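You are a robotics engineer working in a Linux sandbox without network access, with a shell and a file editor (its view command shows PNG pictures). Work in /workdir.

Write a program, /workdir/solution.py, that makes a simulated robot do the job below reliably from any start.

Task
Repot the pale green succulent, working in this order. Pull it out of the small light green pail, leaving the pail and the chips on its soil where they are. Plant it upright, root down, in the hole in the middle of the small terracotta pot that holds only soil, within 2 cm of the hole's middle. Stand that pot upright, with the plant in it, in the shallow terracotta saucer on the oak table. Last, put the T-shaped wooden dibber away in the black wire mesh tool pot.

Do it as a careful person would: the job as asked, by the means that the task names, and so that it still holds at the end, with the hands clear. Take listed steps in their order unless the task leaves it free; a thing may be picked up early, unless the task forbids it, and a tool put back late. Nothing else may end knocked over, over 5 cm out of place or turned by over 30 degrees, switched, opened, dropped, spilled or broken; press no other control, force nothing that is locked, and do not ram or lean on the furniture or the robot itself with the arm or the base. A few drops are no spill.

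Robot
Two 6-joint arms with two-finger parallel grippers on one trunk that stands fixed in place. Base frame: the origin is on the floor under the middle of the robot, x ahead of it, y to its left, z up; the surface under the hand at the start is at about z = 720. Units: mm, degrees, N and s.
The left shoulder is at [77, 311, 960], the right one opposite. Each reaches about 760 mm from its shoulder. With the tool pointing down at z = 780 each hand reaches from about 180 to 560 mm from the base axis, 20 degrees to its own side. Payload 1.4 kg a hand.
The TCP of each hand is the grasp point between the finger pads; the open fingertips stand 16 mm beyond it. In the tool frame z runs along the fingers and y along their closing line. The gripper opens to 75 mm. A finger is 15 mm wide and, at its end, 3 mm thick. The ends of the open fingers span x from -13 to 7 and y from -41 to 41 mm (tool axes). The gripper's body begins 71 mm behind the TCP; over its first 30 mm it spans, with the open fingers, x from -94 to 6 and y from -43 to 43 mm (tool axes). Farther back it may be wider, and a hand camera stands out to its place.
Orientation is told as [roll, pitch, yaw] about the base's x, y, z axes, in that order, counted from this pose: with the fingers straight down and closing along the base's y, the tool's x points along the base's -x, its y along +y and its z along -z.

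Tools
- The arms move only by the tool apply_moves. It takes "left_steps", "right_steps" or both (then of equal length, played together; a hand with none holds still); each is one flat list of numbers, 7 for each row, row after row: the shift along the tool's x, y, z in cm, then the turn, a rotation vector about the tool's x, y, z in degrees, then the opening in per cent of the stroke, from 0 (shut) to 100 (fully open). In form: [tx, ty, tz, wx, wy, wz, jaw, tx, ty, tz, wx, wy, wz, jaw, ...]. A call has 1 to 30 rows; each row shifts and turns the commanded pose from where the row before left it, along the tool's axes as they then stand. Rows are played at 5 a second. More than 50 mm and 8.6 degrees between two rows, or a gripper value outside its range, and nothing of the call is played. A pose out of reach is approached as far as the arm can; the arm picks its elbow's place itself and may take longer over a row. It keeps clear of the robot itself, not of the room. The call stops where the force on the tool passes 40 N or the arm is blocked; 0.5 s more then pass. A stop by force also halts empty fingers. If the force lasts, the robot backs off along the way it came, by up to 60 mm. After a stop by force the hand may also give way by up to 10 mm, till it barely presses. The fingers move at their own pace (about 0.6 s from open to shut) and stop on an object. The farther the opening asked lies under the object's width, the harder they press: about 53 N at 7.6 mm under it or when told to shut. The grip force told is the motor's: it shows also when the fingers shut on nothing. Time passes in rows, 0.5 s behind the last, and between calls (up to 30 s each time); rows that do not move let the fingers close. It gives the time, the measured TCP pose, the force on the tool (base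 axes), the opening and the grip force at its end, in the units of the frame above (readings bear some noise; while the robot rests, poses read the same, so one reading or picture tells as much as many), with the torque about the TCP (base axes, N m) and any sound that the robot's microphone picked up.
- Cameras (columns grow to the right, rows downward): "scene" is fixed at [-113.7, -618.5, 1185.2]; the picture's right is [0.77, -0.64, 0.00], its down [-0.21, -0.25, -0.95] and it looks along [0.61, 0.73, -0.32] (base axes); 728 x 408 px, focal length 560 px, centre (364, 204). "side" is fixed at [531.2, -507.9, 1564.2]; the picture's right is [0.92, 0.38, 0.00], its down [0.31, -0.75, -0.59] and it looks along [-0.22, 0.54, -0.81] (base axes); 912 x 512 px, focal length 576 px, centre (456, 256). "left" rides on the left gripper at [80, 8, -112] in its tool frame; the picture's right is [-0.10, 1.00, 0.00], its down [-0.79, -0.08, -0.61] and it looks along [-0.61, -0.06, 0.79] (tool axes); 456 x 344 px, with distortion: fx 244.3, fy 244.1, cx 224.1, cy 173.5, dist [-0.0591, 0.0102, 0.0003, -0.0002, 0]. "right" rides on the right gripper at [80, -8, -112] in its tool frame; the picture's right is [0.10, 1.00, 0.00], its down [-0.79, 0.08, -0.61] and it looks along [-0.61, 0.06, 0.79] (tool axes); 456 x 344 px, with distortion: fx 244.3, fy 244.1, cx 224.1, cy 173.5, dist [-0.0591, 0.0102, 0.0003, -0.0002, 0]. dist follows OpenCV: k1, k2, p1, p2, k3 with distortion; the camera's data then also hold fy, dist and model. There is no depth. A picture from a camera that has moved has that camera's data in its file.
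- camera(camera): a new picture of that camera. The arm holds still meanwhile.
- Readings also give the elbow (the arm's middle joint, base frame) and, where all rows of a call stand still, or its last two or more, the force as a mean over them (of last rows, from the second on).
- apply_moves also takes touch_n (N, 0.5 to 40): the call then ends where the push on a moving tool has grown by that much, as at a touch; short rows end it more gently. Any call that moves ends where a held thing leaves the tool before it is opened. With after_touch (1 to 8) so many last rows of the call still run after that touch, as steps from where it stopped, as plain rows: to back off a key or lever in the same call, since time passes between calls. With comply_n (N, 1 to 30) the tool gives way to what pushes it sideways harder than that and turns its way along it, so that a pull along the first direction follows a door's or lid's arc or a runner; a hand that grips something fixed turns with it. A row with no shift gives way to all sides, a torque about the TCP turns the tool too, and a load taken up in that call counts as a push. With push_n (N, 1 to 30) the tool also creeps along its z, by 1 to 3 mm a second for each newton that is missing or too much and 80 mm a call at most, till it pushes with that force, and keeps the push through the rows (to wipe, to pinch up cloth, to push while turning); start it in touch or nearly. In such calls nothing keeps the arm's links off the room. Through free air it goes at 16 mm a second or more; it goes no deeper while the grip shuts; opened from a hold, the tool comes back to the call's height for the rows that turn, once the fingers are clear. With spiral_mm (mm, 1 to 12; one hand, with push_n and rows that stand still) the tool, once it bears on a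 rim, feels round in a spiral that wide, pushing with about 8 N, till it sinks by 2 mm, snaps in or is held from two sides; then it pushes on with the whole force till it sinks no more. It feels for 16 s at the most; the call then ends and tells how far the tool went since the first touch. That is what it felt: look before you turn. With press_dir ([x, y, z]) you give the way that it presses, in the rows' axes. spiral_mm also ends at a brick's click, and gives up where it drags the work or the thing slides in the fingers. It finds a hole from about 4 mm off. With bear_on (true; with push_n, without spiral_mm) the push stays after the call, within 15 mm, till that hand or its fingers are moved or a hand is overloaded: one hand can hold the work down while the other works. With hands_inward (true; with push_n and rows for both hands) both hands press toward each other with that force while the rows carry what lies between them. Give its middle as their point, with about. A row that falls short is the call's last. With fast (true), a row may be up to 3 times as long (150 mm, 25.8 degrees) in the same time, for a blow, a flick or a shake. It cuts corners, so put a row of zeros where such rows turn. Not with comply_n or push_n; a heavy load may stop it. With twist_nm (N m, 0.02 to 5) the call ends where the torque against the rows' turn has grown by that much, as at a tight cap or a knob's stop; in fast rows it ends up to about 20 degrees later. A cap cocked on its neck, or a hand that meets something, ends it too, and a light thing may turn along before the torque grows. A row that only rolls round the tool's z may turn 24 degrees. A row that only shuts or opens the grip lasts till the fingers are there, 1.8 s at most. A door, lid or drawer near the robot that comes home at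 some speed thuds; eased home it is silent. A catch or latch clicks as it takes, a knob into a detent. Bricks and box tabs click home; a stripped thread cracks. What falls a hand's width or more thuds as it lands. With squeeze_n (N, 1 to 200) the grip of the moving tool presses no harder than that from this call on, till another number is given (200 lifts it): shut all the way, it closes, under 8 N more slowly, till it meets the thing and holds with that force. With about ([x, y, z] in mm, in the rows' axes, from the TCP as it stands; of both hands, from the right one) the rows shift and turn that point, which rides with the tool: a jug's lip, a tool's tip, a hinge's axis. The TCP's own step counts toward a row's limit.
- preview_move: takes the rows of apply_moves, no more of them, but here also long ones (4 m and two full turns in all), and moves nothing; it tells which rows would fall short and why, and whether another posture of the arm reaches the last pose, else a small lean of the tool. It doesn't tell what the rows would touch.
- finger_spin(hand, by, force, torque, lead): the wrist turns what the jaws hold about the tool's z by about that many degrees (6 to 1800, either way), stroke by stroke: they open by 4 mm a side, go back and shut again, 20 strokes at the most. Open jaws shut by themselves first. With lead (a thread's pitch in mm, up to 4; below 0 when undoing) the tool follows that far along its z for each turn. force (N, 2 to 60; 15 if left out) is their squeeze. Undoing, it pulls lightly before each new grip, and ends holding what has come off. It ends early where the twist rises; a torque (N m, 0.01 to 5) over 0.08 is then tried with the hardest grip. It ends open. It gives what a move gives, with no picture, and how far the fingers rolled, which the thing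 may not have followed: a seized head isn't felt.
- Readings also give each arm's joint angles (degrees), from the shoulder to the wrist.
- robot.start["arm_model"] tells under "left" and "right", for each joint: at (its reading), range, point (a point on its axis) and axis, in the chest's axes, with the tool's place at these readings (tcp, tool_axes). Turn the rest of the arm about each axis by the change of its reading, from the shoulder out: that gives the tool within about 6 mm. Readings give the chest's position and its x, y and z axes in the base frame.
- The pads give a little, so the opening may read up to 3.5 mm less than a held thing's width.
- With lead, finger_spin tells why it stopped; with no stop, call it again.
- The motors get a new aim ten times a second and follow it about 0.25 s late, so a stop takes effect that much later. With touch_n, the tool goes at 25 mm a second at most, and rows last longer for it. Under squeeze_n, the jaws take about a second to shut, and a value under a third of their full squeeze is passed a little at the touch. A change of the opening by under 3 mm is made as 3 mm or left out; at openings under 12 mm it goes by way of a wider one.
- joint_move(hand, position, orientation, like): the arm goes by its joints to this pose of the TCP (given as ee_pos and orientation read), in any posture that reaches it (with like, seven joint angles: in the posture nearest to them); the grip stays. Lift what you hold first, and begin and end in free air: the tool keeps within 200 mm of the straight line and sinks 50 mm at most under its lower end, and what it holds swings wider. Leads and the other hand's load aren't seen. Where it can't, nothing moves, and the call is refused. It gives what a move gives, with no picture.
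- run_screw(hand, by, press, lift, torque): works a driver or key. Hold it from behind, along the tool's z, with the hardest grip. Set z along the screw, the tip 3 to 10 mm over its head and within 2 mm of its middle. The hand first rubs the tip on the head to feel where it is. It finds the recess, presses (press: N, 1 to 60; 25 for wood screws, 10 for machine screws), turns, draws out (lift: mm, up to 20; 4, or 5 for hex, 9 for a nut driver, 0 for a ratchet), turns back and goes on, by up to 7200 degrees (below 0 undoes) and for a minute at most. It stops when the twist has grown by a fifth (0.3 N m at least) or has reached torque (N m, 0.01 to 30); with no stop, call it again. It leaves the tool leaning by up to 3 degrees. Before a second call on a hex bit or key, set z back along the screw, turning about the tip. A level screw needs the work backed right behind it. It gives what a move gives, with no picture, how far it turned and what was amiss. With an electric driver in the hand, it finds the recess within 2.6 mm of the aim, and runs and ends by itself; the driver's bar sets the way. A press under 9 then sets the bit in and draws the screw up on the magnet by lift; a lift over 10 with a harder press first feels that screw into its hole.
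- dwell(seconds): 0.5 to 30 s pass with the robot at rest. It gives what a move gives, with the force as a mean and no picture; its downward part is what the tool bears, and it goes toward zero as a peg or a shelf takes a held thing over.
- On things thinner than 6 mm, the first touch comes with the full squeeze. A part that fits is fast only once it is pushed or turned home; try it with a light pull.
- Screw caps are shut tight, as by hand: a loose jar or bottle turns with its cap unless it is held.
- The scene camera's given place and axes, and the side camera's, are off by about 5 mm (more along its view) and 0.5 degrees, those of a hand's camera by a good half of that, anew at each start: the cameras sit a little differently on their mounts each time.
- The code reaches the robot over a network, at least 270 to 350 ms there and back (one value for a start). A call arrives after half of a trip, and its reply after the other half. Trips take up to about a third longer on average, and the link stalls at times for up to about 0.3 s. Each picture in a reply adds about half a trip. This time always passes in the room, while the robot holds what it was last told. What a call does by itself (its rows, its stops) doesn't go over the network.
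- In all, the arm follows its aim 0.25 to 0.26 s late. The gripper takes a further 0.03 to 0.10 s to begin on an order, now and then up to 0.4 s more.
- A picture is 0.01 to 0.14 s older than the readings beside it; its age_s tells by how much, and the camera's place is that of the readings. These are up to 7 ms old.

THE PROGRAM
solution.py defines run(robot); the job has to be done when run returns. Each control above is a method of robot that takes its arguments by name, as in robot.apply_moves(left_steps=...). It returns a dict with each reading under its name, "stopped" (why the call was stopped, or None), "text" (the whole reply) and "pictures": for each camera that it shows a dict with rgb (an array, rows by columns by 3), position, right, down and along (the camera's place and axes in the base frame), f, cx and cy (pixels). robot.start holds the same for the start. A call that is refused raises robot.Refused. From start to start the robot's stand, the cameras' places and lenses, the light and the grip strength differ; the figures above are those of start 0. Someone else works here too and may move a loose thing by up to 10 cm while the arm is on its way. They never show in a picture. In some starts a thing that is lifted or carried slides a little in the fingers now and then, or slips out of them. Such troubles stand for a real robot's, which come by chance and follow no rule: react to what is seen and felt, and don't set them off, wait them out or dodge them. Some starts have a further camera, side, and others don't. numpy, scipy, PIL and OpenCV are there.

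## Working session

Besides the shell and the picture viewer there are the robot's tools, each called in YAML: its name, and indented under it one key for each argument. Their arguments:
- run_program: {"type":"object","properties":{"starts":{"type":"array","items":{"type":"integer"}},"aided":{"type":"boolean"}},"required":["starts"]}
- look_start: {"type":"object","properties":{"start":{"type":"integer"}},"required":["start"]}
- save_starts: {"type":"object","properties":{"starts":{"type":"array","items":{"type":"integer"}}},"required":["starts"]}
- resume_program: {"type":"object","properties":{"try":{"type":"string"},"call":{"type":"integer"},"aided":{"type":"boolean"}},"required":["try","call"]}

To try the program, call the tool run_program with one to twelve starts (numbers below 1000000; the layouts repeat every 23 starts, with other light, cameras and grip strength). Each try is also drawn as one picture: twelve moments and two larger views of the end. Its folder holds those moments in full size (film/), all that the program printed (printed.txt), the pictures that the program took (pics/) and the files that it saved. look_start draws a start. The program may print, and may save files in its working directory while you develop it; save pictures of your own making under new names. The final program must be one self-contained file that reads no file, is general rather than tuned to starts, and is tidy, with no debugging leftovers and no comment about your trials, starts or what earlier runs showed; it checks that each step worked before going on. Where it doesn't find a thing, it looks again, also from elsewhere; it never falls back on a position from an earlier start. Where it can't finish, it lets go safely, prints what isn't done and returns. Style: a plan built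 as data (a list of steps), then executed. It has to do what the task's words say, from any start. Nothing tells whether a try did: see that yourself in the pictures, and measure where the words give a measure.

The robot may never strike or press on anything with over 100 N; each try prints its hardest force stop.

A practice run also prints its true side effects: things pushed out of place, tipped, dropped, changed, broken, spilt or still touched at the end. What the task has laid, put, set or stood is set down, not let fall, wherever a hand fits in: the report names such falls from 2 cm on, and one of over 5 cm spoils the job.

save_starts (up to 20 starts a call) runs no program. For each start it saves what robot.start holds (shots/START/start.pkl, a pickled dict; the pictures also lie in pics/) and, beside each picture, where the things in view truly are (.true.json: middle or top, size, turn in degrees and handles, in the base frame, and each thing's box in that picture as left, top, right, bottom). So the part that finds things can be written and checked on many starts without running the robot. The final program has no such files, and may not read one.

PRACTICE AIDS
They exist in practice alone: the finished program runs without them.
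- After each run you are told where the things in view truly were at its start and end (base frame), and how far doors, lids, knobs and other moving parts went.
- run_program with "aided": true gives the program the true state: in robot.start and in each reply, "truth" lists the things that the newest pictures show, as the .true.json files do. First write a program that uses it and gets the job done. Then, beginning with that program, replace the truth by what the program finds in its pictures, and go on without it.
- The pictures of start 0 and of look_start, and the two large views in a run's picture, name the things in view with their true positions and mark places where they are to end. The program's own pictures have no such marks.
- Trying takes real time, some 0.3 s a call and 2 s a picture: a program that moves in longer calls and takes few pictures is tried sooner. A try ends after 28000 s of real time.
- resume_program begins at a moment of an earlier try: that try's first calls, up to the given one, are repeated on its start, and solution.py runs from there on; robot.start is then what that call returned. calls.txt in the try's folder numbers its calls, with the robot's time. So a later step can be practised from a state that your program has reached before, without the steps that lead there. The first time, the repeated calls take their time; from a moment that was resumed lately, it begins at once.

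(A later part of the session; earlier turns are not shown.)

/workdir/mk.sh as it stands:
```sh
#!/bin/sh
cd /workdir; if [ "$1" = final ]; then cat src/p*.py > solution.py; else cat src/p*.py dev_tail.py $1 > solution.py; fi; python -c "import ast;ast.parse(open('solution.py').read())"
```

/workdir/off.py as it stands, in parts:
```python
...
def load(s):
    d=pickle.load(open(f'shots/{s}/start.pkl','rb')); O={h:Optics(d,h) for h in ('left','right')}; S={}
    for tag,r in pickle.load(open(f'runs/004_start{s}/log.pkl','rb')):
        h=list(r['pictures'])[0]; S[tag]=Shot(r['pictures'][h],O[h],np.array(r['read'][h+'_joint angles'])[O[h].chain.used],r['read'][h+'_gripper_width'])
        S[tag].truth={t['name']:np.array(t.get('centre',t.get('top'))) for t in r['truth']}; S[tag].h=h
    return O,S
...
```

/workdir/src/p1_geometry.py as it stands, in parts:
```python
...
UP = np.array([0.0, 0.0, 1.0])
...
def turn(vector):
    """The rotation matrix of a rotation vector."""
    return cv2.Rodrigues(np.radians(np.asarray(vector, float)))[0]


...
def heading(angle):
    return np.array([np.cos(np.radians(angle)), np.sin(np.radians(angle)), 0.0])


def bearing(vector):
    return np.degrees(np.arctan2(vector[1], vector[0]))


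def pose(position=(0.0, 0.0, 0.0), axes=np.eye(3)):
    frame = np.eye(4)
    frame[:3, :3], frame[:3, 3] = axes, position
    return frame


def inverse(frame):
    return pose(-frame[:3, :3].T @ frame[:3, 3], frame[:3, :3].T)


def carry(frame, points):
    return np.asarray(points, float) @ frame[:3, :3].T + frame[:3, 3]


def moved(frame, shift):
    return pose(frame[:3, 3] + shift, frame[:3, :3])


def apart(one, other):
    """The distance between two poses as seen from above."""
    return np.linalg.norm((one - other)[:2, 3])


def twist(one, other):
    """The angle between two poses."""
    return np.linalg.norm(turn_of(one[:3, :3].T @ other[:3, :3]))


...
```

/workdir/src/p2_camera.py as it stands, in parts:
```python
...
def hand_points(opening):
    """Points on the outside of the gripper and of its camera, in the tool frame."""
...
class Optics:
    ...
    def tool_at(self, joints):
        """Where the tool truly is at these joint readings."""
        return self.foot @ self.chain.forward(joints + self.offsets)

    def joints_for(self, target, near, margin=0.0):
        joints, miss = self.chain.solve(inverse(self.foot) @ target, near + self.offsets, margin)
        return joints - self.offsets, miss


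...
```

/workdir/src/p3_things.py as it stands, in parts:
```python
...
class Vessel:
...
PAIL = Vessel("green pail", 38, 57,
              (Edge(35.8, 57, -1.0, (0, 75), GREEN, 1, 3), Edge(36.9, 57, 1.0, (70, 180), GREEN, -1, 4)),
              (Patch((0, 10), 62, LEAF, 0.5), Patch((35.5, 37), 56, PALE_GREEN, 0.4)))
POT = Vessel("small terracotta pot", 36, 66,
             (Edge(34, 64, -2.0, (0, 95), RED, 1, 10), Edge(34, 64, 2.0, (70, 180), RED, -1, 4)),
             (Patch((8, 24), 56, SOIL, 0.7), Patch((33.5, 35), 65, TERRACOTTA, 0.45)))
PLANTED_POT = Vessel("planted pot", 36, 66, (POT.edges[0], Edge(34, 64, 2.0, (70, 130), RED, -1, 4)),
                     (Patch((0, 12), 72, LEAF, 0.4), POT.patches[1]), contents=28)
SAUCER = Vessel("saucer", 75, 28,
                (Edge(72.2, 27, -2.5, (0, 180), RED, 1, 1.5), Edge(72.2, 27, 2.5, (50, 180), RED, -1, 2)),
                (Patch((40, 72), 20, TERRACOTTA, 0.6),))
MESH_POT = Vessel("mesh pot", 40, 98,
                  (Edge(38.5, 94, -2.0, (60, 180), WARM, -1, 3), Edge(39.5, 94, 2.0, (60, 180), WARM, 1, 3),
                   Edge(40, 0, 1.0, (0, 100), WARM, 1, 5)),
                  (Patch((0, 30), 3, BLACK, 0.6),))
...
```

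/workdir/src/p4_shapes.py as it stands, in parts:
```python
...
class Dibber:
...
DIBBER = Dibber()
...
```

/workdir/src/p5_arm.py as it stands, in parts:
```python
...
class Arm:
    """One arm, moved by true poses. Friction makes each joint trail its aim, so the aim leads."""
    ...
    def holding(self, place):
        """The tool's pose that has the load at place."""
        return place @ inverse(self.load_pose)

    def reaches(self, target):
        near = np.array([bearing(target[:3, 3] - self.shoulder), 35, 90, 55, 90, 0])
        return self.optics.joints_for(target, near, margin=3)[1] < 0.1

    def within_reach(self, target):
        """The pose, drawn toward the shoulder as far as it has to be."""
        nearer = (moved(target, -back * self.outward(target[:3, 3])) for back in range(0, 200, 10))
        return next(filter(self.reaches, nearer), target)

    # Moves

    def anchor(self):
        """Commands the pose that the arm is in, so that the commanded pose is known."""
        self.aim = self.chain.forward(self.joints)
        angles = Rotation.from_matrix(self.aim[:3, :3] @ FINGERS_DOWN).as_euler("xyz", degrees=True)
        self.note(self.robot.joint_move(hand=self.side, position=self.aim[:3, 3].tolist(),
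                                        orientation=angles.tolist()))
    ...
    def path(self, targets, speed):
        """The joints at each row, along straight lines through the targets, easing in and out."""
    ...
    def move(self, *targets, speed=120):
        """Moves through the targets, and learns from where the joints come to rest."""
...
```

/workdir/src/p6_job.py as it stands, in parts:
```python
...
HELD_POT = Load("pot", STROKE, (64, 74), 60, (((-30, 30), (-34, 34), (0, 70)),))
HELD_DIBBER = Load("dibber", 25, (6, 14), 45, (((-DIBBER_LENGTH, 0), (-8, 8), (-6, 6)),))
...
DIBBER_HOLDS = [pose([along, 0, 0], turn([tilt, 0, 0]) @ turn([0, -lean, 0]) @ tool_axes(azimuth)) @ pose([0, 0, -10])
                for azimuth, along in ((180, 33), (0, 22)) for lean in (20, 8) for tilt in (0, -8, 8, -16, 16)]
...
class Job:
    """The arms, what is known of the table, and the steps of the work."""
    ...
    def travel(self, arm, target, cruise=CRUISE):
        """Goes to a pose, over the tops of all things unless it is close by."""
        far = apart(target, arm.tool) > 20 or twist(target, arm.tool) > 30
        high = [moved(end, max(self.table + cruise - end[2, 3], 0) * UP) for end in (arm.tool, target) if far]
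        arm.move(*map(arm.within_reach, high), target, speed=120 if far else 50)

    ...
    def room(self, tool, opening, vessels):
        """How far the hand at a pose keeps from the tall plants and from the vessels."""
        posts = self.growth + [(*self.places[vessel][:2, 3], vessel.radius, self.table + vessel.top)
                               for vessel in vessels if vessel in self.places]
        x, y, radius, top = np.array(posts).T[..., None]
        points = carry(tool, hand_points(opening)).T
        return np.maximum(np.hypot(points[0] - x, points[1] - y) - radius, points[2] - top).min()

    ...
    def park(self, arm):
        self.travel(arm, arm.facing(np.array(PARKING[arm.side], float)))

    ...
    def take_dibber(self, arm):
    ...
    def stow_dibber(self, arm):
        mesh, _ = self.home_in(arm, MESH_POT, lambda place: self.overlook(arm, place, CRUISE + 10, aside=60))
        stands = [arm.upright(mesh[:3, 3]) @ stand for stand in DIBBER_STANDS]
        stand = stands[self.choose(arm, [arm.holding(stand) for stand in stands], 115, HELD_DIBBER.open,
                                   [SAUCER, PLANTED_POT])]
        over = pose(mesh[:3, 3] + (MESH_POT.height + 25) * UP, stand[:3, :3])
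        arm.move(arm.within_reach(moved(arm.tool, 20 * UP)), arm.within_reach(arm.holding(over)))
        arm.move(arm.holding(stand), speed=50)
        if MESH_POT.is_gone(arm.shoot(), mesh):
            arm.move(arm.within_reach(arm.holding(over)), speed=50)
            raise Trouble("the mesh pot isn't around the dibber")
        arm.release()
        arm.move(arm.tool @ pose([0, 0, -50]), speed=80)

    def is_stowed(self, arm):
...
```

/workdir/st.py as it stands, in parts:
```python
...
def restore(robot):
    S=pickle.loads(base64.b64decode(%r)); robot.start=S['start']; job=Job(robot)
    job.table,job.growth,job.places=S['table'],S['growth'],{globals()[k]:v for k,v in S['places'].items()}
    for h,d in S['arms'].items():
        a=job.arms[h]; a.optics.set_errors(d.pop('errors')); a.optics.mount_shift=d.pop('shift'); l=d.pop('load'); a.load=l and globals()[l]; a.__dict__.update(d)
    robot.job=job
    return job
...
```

View /workdir/runs/045_start31/film.png

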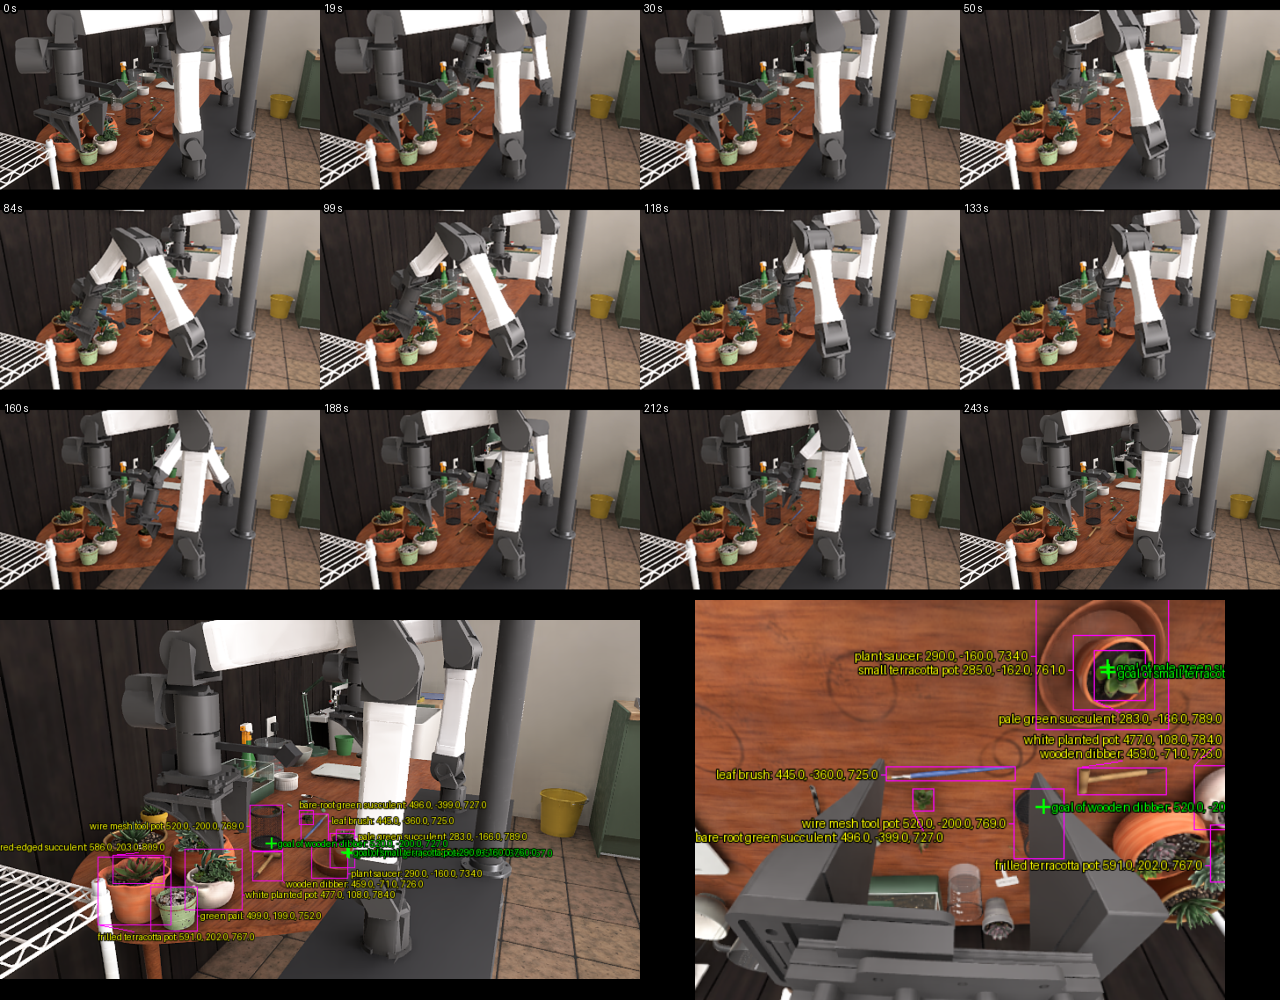

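```bash
cd /workdir && for a in "045_start31 103" "045_start32 99" "045_start30 104"; do python st.py $a; done; grep -n "stands_in_saucer:shoot" runs/045_start3[012]/dev.txt | cut -c1-90; grep -h "^[0-9].*dib(" runs/0[34]*/dev.txt | grep -o "dib([^)]*,726,[^)]*)" | sort | uniq -c | sort -rn | head -20; grep -h "^[0-9].* pot(" runs/0[0-4]*/dev.txt | grep -o " pot([^)]*,753,[^)]*)" | sort | uniq -c | sort -rn | head -20;  python - <<'E'
import pickle,json
d=pickle.load(open('/workdir/shots/0/start.pkl','rb'))
print(d['arm_model']['right']['range'])
import glob
T={}
for f in glob.glob('/workdir/shots/0/pics/*.true.json'):
    j=json.load(open(f)); 
    for t in (j if isinstance(j,list) else j.get('things',[])): T[t['name']]=t
for t in T.values(): print(t['name'],t.get('centre'),t.get('size'))
E
```

```text
runs/045_start30/dev.txt:130:106 stands_in_saucer:shoot camer r plant(278,-216,788,0,170.0
runs/045_start31/dev.txt:125:103 stands_in_saucer:shoot camer r plant(283,-166,789,0,-179.
runs/045_start32/dev.txt:125:101 stands_in_saucer:shoot camer r plant(333,-165,788,0,-172.
     21 dib(480,-127,726,1,-90.0)
     13 dib(430,-127,726,1,-90.0)
     12 dib(430,-177,726,1,-90.0)
      1 dib(498,-79,726,1,-87.0)
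      1 dib(490,-77,726,1,-89.0)
      1 dib(486,-106,726,1,-100.0)
      1 dib(459,-71,726,1,-83.0)
      1 dib(443,-176,726,1,-89.0)
      1 dib(435,-168,726,1,-98.0)
     32  pot(400,0,753,0,-90.0)
     20  pot(350,-50,753,0,-90.0)
     16  pot(350,0,753,0,-90.0)
      3  pot(350,-51,753,1,-90.0)
      3  pot(350,-51,753,0,-90.0)
      2  pot(401,1,753,0,-87.0)
      2  pot(401,1,753,0,-86.0)
      2  pot(351,-50,753,0,-88.0)
      2  pot(350,-50,753,0,-89.0)
      1  pot(402,1,753,0,-85.0)
      1  pot(401,0,753,1,-90.0)
      1  pot(401,0,753,0,-92.0)
      1  pot(401,0,753,0,-91.0)
      1  pot(401,0,753,0,-89.0)
      1  pot(401,0,753,0,-88.0)
      1  pot(401,0,753,0,-87.0)
      1  pot(400,1,753,0,-90.0)
      1  pot(400,1,753,0,-87.0)
      1  pot(400,0,753,0,-91.0)
      1  pot(400,-1,753,1,-90.0)
[[-148.0, 173.0], [-88.0, 118.0], [0.0, 0.0], [2.0, 175.0], [-88.0, 88.0], [2.0, 178.0], [-118.0, 118.0]]
green pail [550.0, 200.0, 752.0] [76.0, 76.0, 64.0]
pale green succulent [547.0, 200.0, 773.0] [50.0, 50.0, 49.0]
planting hole in the small terracotta pot None [10.0, 10.0]
small terracotta pot [400.0, 0.0, 753.0] [72.0, 72.0, 66.0]
plant saucer [340.0, -160.0, 734.0] [150.0, 150.0, 28.0]
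wooden dibber [480.0, -127.0, 726.0] [139.0, 44.0, 14.0]
wire mesh tool pot [570.0, -200.0, 769.0] [80.0, 80.0, 98.0]
white planted pot [527.0, 108.0, 784.0] [115.0, 121.0, 128.0]
round terracotta planter [623.0, 17.0, 795.0] [157.0, 147.0, 150.0]
```

```bash
cd /workdir && python st.py 045_start32 101; python st.py 045_start30 106; cat > ks.py <<'E'
# kinematic simulation of the steps with mocked perception
import pickle,glob,sys,os
for f in sorted(glob.glob('/workdir/src/p*.py')): exec(compile(open(f).read(),f,'exec'))
np.set_printoptions(precision=0,suppress=True,linewidth=220)
class Rob:
    class Refused(Exception): pass
STATES={'far':('045_start32_101',(400,0)),'mid':('045_start31_103',(350,0)),'right':('045_start30_106',(350,-50))}
class Sim:
    def __init__(s,name):
        G=dict(globals()); exec(open('tmp/state_%s.py'%STATES[name][0]).read(),G); s.restore=G['restore']; s.o=np.array([*STATES[name][1],0.])
    def new(s):
        s.job=j=s.restore(Rob()); j.table=720.; o=s.o+[0,0,720]; s.log=[]; s.worst=(99,''); s.tag=''
        s.true={PAIL:pose(o+[150,200,0]),POT:pose(o),SAUCER:pose(o+[-60,-160,0]),MESH_POT:pose(o+[170,-200,0]),DIBBER:pose(o+[80,-189,7],turn(UP*90))}
        s.fixed={'white':(*(o+[127,108,0])[:2],58,848),'planter':(*(o+[223,17,0])[:2],76,870),'frill':(*(o+[241,202,0])[:2],67,814)}
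        s.avoid=[]; j.places=dict(s.true); global CUR; CUR=s; return j
    def visit(s,arm,T):
        posts=dict(s.fixed,**{v.name:(*s.true[v][:2,3],v.radius,s.true[v][2,3]+v.top) for v in s.avoid})
        P=hand_points(arm.opening)
        if arm.load and arm.load is HELD_DIBBER: P=np.r_[P,carry(arm.load_pose,[(-130,-22,0),(-130,22,0),(-90,0,0)])]
        if arm.load and arm.load is not HELD_DIBBER: P=np.r_[P,carry(arm.load_pose,[(r*np.cos(a),r*np.sin(a),z) for a in np.arange(0,6.2,.8) for r,z in (((25,0),(36,66)) if arm.load is HELD_POT else ((3,0),(25,35)))])]
        P=carry(T,P).T
        for n,(x,y,r,top) in posts.items():
            d=np.maximum(np.hypot(P[0]-x,P[1]-y)-r,P[2]-top).min()
            if d<s.worst[0]: s.worst=(d,n+'/'+s.tag)
def _move(a,*t,speed=120):
    for q in a.path(t,max(speed,100)): CUR.visit(a,a.optics.tool_at(q)); a.joints=q
Arm.move=_move
Arm.nudge=lambda a,s:_move(a,moved(a.tool,s))
def _creep(a,t,along,lag): _move(a,t); return True
Arm.creep=_creep
Arm.lower=lambda a,most,lag=5:_move(a,moved(a.tool,-8*UP))
Arm.relax=lambda a:None
Arm.shoot=lambda a:None
def _jaw(a,o,squeeze=200): a.jaw=a.opening=o
Arm.set_jaw=_jaw
def _grip(a,load,place): a.opening=np.mean(load.widths); a.load,a.load_pose,a.gripped_at=load,inverse(a.tool)@place,a.tool
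Arm.grip=_grip
def _spot(j,shot,thing,raised=0): j.places[thing]=CUR.true[thing]; return True
Job.spot=_spot
Dibber.shows=Dibber.stands_in=lambda *a:True
Vessel.is_gone=lambda *a:False
_ch=Job.choose
def _c(j,arm,poses,rise,o,v,*a,**kw):
    k=_ch(j,arm,poses,rise,o,v,*a,**kw); CUR.log.append('%d(%.0f)'%(k,j.room(poses[k],o,v))); return k
Job.choose=_c
def free_dibber(s,D):
    P=carry(D,[(x,0,0) for x in range(0,131,10)]+[(0,-22,0),(0,22,0)])
    return all(np.hypot(P[:,0]-x,P[:,1]-y).min()>r+6 for x,y,r in [(*s.true[SAUCER][:2,3],75),(*s.true[MESH_POT][:2,3],40)]+[v[:3] for v in s.fixed.values()])
def dibber_case(s,d,yaw):
    j=s.new(); arm=j.arms['right']; s.true[PLANTED_POT]=j.places[PLANTED_POT]=moved(s.true[SAUCER],[-6,-2,8]); s.avoid=[MESH_POT,SAUCER,PLANTED_POT]
    D=pose(s.true[DIBBER][:3,3]+[d[0],d[1]+62,0],turn(UP*(90+yaw)))@pose([-62,0,0])
    if not free_dibber(s,D): return None
    arm.opening=75; _move(arm,moved(s.true[DIBBER]@DIBBER_HOLDS[1],190*UP)); s.true[DIBBER]=j.places[DIBBER]=D
    try:
        s.tag='take'; j.take_dibber(arm); s.tag='stow'; j.stow_dibber(arm); s.tag='check'; j.is_stowed(arm); j.park(arm); r='ok'
    except Trouble as t: r='FAIL '+s.tag+' '+str(t)[-28:]
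    return '%s %s %.0f %s'%(r,' '.join(s.log),*s.worst)
if __name__=='__main__':
    for name in sys.argv[1:]:
        s=Sim(name); print(name)
        for r,step in ((0,360),(35,60),(60,30),(90,30)):
            for a in range(0,360,step):
                for yaw in (-10,10):
                    o=dibber_case(s,r*heading(a),yaw)
                    if o: print(r,a,yaw,o)
E
time python ks.py mid
```

```text
mid
0 0 -10 ok 0(16) 0(43) -6 mesh pot/stow
0 0 10 ok 3(12) 0(65) -7 mesh pot/stow
35 60 -10 ok 1(16) 0(63) -6 mesh pot/stow
35 60 10 FAIL take 't reach [ 432. -157.  924.] 13(12) 73 planted pot/
35 120 -10 ok 0(10) 0(43) -6 mesh pot/stow
35 120 10 ok 1(13) 0(63) -6 mesh pot/stow
35 180 10 ok 0(14) 0(43) -6 mesh pot/stow
35 240 -10 ok 0(22) 0(43) -6 mesh pot/stow
35 240 10 ok 0(16) 0(43) -6 mesh pot/stow
35 300 -10 ok 1(11) 0(63) -6 mesh pot/stow
60 30 -10 FAIL stow 't reach [ 483. -152.  941.] 18(11) 5(111) 7 mesh pot/stow
60 30 10 FAIL take 't reach [ 436. -157.  924.] 18(9) 73 planted pot/
60 60 -10 FAIL stow 't reach [ 491. -155.  943.] 10(11) 5(109) 11 mesh pot/take
60 60 10 FAIL take 't reach [ 433. -154.  924.] 18(9) 73 planted pot/
60 90 -10 FAIL stow 't reach [ 491. -155.  943.] 10(29) 5(109) 29 saucer/take
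60 90 10 FAIL take 't reach [ 430. -154.  924.] 11(12) 73 planted pot/
60 120 -10 FAIL stow 't reach [ 491. -155.  943.] 10(11) 5(109) 7 saucer/take
60 120 10 ok 0(13) 0(43) -6 mesh pot/stow
60 210 10 FAIL take 't reach [ 424. -164.  924.] 12(10) 73 planted pot/
60 240 -10 ok 0(20) 0(43) -6 mesh pot/stow
60 240 10 ok 0(32) 0(43) -6 mesh pot/stow
60 270 -10 ok 0(31) 0(43) -6 mesh pot/stow
60 270 10 ok 1(19) 0(63) -6 mesh pot/stow
60 300 -10 FAIL stow 't reach [ 484. -152.  942.] 13(9) 5(111) 9 mesh pot/take
90 30 10 FAIL take 't reach [ 439. -155.  924.] 18(-0) 73 planted pot/
90 60 -10 FAIL stow 't reach [ 485. -152.  942.] 11(12) 5(111) 8 planter/take
90 60 10 FAIL take 't reach [ 435. -151.  924.] 18(4) 73 planted pot/
90 90 -10 FAIL stow 't reach [ 491. -155.  943.] 10(21) 5(109) 29 planter/stow
90 90 10 ok 6(11) 0(36) -6 mesh pot/stow
90 120 -10 FAIL stow 't reach [ 491. -155.  943.] 10(13) 5(109) 7 saucer/take
90 120 10 ok 0(10) 0(43) -6 mesh pot/stow
90 240 -10 ok 0(23) 0(43) -6 mesh pot/stow
90 240 10 ok 0(32) 0(43) -6 mesh pot/stow
90 270 -10 ok 0(35) 0(43) -6 mesh pot/stow
90 270 10 ok 0(30) 0(43) -6 mesh pot/stow
real	0m11.670s
user	0m11.789s
sys	0m0.068s
```

```bash
cd /workdir && cat > ed.py <<'E'
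def sub(f,a,b):
    f='/workdir/src/'+{1:'p1_geometry',2:'p2_camera',3:'p3_things',4:'p4_shapes',5:'p5_arm',6:'p6_job'}[f]+'.py' if isinstance(f,int) else f
    s=open(f).read(); assert s.count(a)==1,(f,a,s.count(a)); open(f,'w').write(s.replace(a,b))
E
python - <<'E'
from ed import sub
sub(5,'''    def reaches(self, target):
        near = np.array([bearing(target[:3, 3] - self.shoulder), 35, 90, 55, 90, 0])
        return self.optics.joints_for(target, near, margin=3)[1] < 0.1
''','''    def posture(self, target):
        """The joints for a pose, elbow up and clear of their stops, and how far they fall short of it."""
        near = np.array([bearing(target[:3, 3] - self.shoulder), 35, 90, 55, 90, 0])
        return self.optics.joints_for(target, near, margin=3)

    def reaches(self, target):
        return self.posture(target)[1] < 0.1
''')
sub(5,'''        return next(filter(self.reaches, nearer), target)
''','''        return next(filter(self.reaches, nearer), target)

    def crossing(self, start, end):
        """The poses to pass from near start to near end. A wide turn goes the way that the wrist allows."""
        ends = [self.within_reach(start), self.within_reach(end)]
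        if twist(start, end) < 80:
            return ends
        return [self.optics.tool_at(joints) for joints in np.linspace(*(self.posture(each)[0] for each in ends), 12)]
''')
sub(6,'''        far = apart(target, arm.tool) > 20 or twist(target, arm.tool) > 30
        high = [moved(end, max(self.table + cruise - end[2, 3], 0) * UP) for end in (arm.tool, target) if far]
        arm.move(*map(arm.within_reach, high), target, speed=120 if far else 50)''','''        if apart(target, arm.tool) > 20 or twist(target, arm.tool) > 30:
            high = (moved(end, max(self.table + cruise - end[2, 3], 0) * UP) for end in (arm.tool, target))
            arm.move(*arm.crossing(*high), target)
        else:
            arm.move(target, speed=50)''')
sub(6,'''        arm.move(arm.within_reach(moved(arm.tool, 20 * UP)), arm.within_reach(arm.holding(over)))''','''        arm.move(*arm.crossing(moved(arm.tool, 20 * UP), arm.holding(over)))''')
sub('ks.py','''[(-130,-22,0),(-130,22,0),(-90,0,0)])]''','''[(-130,-22,0),(-130,22,0)])]
        if arm.load and arm.load is HELD_DIBBER:
            Q=carry(T@arm.load_pose,[(x,0,0) for x in range(-130,1,5)]); m=s.true[MESH_POT][:3,3]; r=np.hypot(*(Q-m)[:,:2].T)
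            d=np.hypot(r-39,np.maximum(Q[:,2]-m[2]-96,0)).min()-6
            if d<s.wall: s.wall=d''')
sub('ks.py',"s.worst=(99,'');","s.worst=(99,''); s.wall=99; s.lim=99;")
sub('ks.py',"        P=hand_points(arm.opening)","        P=hand_points(arm.opening); s.lim=min(s.lim,np.abs(arm.chain.limits-(arm.joints)[:,None]).min())")
sub('ks.py',"'%s %s %.0f %s'%(r,' '.join(s.log),*s.worst)","'%s %s %.0f %s wall %.0f lim %.0f'%(r,' '.join(s.log),*s.worst,s.wall,s.lim)")
E
time python ks.py mid far right | awk '{printf "%s | ", $0} NR%2==0 {print ""}'
```

```text
mid | 0 0 -10 ok 0(16) 0(43) -6 mesh pot/stow wall 9 lim 8 | 
0 0 10 ok 3(12) 0(65) -7 mesh pot/stow wall 9 lim 10 | 35 60 -10 ok 1(16) 0(63) -6 mesh pot/stow wall 9 lim 3 | 
35 60 10 ok 13(12) 5(111) 6 mesh pot/stow wall 9 lim 10 | 35 120 -10 ok 0(10) 0(43) -6 mesh pot/stow wall 9 lim 2 | 
35 120 10 ok 1(13) 0(63) -6 mesh pot/stow wall 9 lim 10 | 35 180 10 ok 0(14) 0(43) -6 mesh pot/stow wall 9 lim 10 | 
35 240 -10 ok 0(22) 0(43) -6 mesh pot/stow wall 9 lim 10 | 35 240 10 ok 0(16) 0(43) -6 mesh pot/stow wall 9 lim 10 | 
35 300 -10 ok 1(11) 0(63) -6 mesh pot/stow wall 9 lim 10 | 60 30 -10 ok 18(11) 5(111) 1 mesh pot/stow wall 9 lim 6 | 
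60 30 10 ok 18(9) 5(111) 1 mesh pot/stow wall 5 lim 6 | 60 60 -10 ok 10(11) 5(109) 7 mesh pot/stow wall 9 lim 4 | 
60 60 10 ok 18(9) 5(111) 1 mesh pot/stow wall 9 lim 6 | 60 90 -10 ok 10(29) 5(109) 7 mesh pot/stow wall 9 lim 4 | 
60 90 10 ok 11(12) 5(111) 6 mesh pot/stow wall 9 lim 10 | 60 120 -10 ok 10(11) 5(109) 7 mesh pot/stow wall 9 lim 4 | 
60 120 10 ok 0(13) 0(43) -6 mesh pot/stow wall 9 lim 10 | 60 210 10 ok 12(10) 6(35) 6 mesh pot/stow wall 9 lim 10 | 
60 240 -10 ok 0(20) 0(43) -6 mesh pot/stow wall 9 lim 10 | 60 240 10 ok 0(32) 0(43) -6 mesh pot/stow wall 9 lim 10 | 
60 270 -10 ok 0(31) 0(43) -6 mesh pot/stow wall 9 lim 10 | 60 270 10 ok 1(19) 0(63) -6 mesh pot/stow wall 9 lim 10 | 
60 300 -10 ok 13(9) 5(111) 6 mesh pot/stow wall 9 lim 10 | 90 30 10 ok 18(-0) 5(111) 1 mesh pot/stow wall 9 lim 6 | 
90 60 -10 ok 11(12) 5(111) 6 mesh pot/stow wall 9 lim 10 | 90 60 10 ok 18(4) 5(111) 1 mesh pot/stow wall 9 lim 6 | 
90 90 -10 ok 10(21) 5(109) 7 mesh pot/stow wall 9 lim 4 | 90 90 10 ok 6(11) 0(36) -6 mesh pot/stow wall 9 lim 10 | 
90 120 -10 ok 10(13) 5(109) 7 mesh pot/stow wall 9 lim 4 | 90 120 10 ok 0(10) 0(43) -6 mesh pot/stow wall 9 lim 10 | 
90 240 -10 ok 0(23) 0(43) -6 mesh pot/stow wall 9 lim 10 | 90 240 10 ok 0(32) 0(43) -6 mesh pot/stow wall 9 lim 10 | 
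90 270 -10 ok 0(35) 0(43) -6 mesh pot/stow wall 9 lim 10 | 90 270 10 ok 0(30) 0(43) -6 mesh pot/stow wall 9 lim 10 | 
far | 0 0 -10 ok 0(16) 0(41) -6 mesh pot/stow wall 9 lim 8 | 
0 0 10 ok 3(12) 0(65) -7 mesh pot/stow wall 9 lim 8 | 35 60 -10 ok 1(16) 0(60) -6 mesh pot/stow wall 9 lim 6 | 
35 60 10 ok 13(12) 8(62) 6 mesh pot/stow wall 9 lim 8 | 35 120 -10 ok 0(10) 0(41) -6 mesh pot/stow wall 9 lim 6 | 
35 120 10 ok 1(13) 0(60) -6 mesh pot/stow wall 9 lim 8 | 35 180 10 ok 0(14) 0(41) -6 mesh pot/stow wall 9 lim 8 | 
35 240 -10 ok 0(22) 0(41) -6 mesh pot/stow wall 9 lim 8 | 35 240 10 ok 0(16) 0(41) -6 mesh pot/stow wall 9 lim 8 | 
35 300 -10 ok 1(11) 0(60) -6 mesh pot/stow wall 9 lim 8 | 60 30 -10 ok 18(11) 8(51) 1 mesh pot/stow wall 9 lim 8 | 
60 30 10 ok 18(9) 8(51) 1 mesh pot/stow wall 5 lim 8 | 60 60 -10 ok 3(15) 0(65) -7 mesh pot/stow wall 9 lim 3 | 
60 60 10 ok 18(9) 8(51) 1 mesh pot/stow wall 9 lim 8 | 60 90 -10 ok 10(29) 5(116) 7 mesh pot/stow wall 9 lim 4 | 
60 90 10 ok 11(12) 5(126) 6 mesh pot/stow wall 9 lim 8 | 60 120 -10 ok 4(12) 0(28) -7 mesh pot/stow wall 9 lim 4 | 
60 120 10 ok 0(13) 0(41) -6 mesh pot/stow wall 9 lim 8 | 60 210 10 ok 12(10) 6(70) 6 mesh pot/stow wall 9 lim 8 | 
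60 240 -10 ok 0(20) 0(41) -6 mesh pot/stow wall 9 lim 8 | 60 240 10 ok 0(32) 0(41) -6 mesh pot/stow wall 9 lim 8 | 
60 270 -10 ok 0(31) 0(41) -6 mesh pot/stow wall 9 lim 8 | 60 270 10 ok 1(19) 0(60) -6 mesh pot/stow wall 9 lim 8 | 
60 300 -10 ok 13(9) 8(62) 6 mesh pot/stow wall 9 lim 8 | 90 30 10 ok 18(3) 8(51) 1 mesh pot/stow wall 9 lim 8 | 
90 60 -10 ok 11(17) 5(126) 6 mesh pot/stow wall 9 lim 8 | 90 60 10 ok 18(4) 8(51) 1 mesh pot/stow wall 9 lim 8 | 
90 90 -10 ok 10(42) 5(116) 7 mesh pot/stow wall 9 lim 4 | 90 90 10 ok 6(11) 0(34) -6 mesh pot/stow wall 9 lim 8 | 
90 120 -10 ok 10(13) 5(116) 7 mesh pot/stow wall 9 lim 4 | 90 120 10 ok 0(10) 0(41) -6 mesh pot/stow wall 9 lim 8 | 
90 240 -10 ok 0(23) 0(41) -6 mesh pot/stow wall 9 lim 8 | 90 240 10 ok 0(32) 0(41) -6 mesh pot/stow wall 9 lim 8 | 
90 270 -10 ok 0(35) 0(41) -6 mesh pot/stow wall 9 lim 8 | 90 270 10 ok 0(30) 0(41) -6 mesh pot/stow wall 9 lim 8 | 
right | 0 0 -10 ok 0(16) 0(33) -6 mesh pot/stow wall 9 lim 8 | 
0 0 10 ok 3(12) 0(62) -7 mesh pot/stow wall 9 lim 8 | 35 60 -10 ok 1(16) 0(48) -6 mesh pot/stow wall 9 lim 8 | 
35 60 10 ok 13(12) 5(119) 6 mesh pot/stow wall 9 lim 6 | 35 120 -10 ok 0(10) 0(33) -6 mesh pot/stow wall 9 lim 8 | 
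35 120 10 ok 1(13) 0(48) -6 mesh pot/stow wall 9 lim 8 | 35 180 10 ok 0(14) 0(33) -6 mesh pot/stow wall 9 lim 8 | 
35 240 -10 ok 0(22) 0(33) -6 mesh pot/stow wall 9 lim 8 | 35 240 10 ok 0(16) 0(33) -6 mesh pot/stow wall 9 lim 8 | 
35 300 -10 ok 1(11) 0(48) -6 mesh pot/stow wall 9 lim 8 | 60 30 -10 ok 18(11) 5(120) 1 mesh pot/stow wall 9 lim 3 | 
60 30 10 ok 18(9) 5(120) 1 mesh pot/stow wall 5 lim 3 | 60 60 -10 ok 3(15) 0(62) -7 mesh pot/stow wall 9 lim 8 | 
60 60 10 ok 18(9) 5(120) 1 mesh pot/stow wall 9 lim 3 | 60 90 -10 ok 0(19) 0(33) -6 mesh pot/stow wall 9 lim 7 | 
60 90 10 ok 11(12) 5(118) 6 mesh pot/stow wall 9 lim 8 | 60 120 -10 ok 4(12) 0(29) -7 mesh pot/stow wall 9 lim 8 | 
60 120 10 ok 0(13) 0(33) -6 mesh pot/stow wall 9 lim 8 | 60 210 10 ok 12(10) 6(22) 6 mesh pot/stow wall 9 lim 8 | 
60 240 -10 ok 0(20) 0(33) -6 mesh pot/stow wall 9 lim 8 | 60 240 10 ok 0(32) 0(33) -6 mesh pot/stow wall 9 lim 8 | 
60 270 -10 ok 0(31) 0(33) -6 mesh pot/stow wall 9 lim 8 | 60 270 10 ok 1(19) 0(48) -6 mesh pot/stow wall 9 lim 8 | 
60 300 -10 ok 13(9) 5(119) 6 mesh pot/stow wall 9 lim 6 | 90 30 10 ok 18(0) 5(120) 1 mesh pot/stow wall 9 lim 3 | 
90 60 -10 ok 11(12) 5(118) 6 mesh pot/stow wall 9 lim 8 | 90 60 10 ok 18(2) 5(120) 1 mesh pot/stow wall 9 lim 3 | 
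90 90 -10 ok 0(23) 0(33) -6 mesh pot/stow wall 9 lim 2 | 90 90 10 ok 6(11) 0(33) -6 mesh pot/stow wall 9 lim 8 | 
90 120 -10 ok 4(10) 0(29) -7 mesh pot/stow wall 9 lim 5 | 90 120 10 ok 0(10) 0(33) -6 mesh pot/stow wall 9 lim 8 | 
90 240 -10 ok 0(23) 0(33) -6 mesh pot/stow wall 9 lim 8 | 90 240 10 ok 0(32) 0(33) -6 mesh pot/stow wall 9 lim 8 | 
90 270 -10 ok 0(35) 0(33) -6 mesh pot/stow wall 9 lim 8 | 90 270 10 ok 0(30) 0(33) -6 mesh pot/stow wall 9 lim 8 | 
real	0m42.565s
user	0m42.729s
sys	0m0.036s
```

```bash
cd /workdir
./mk.sh
```

```text
(no output)
```

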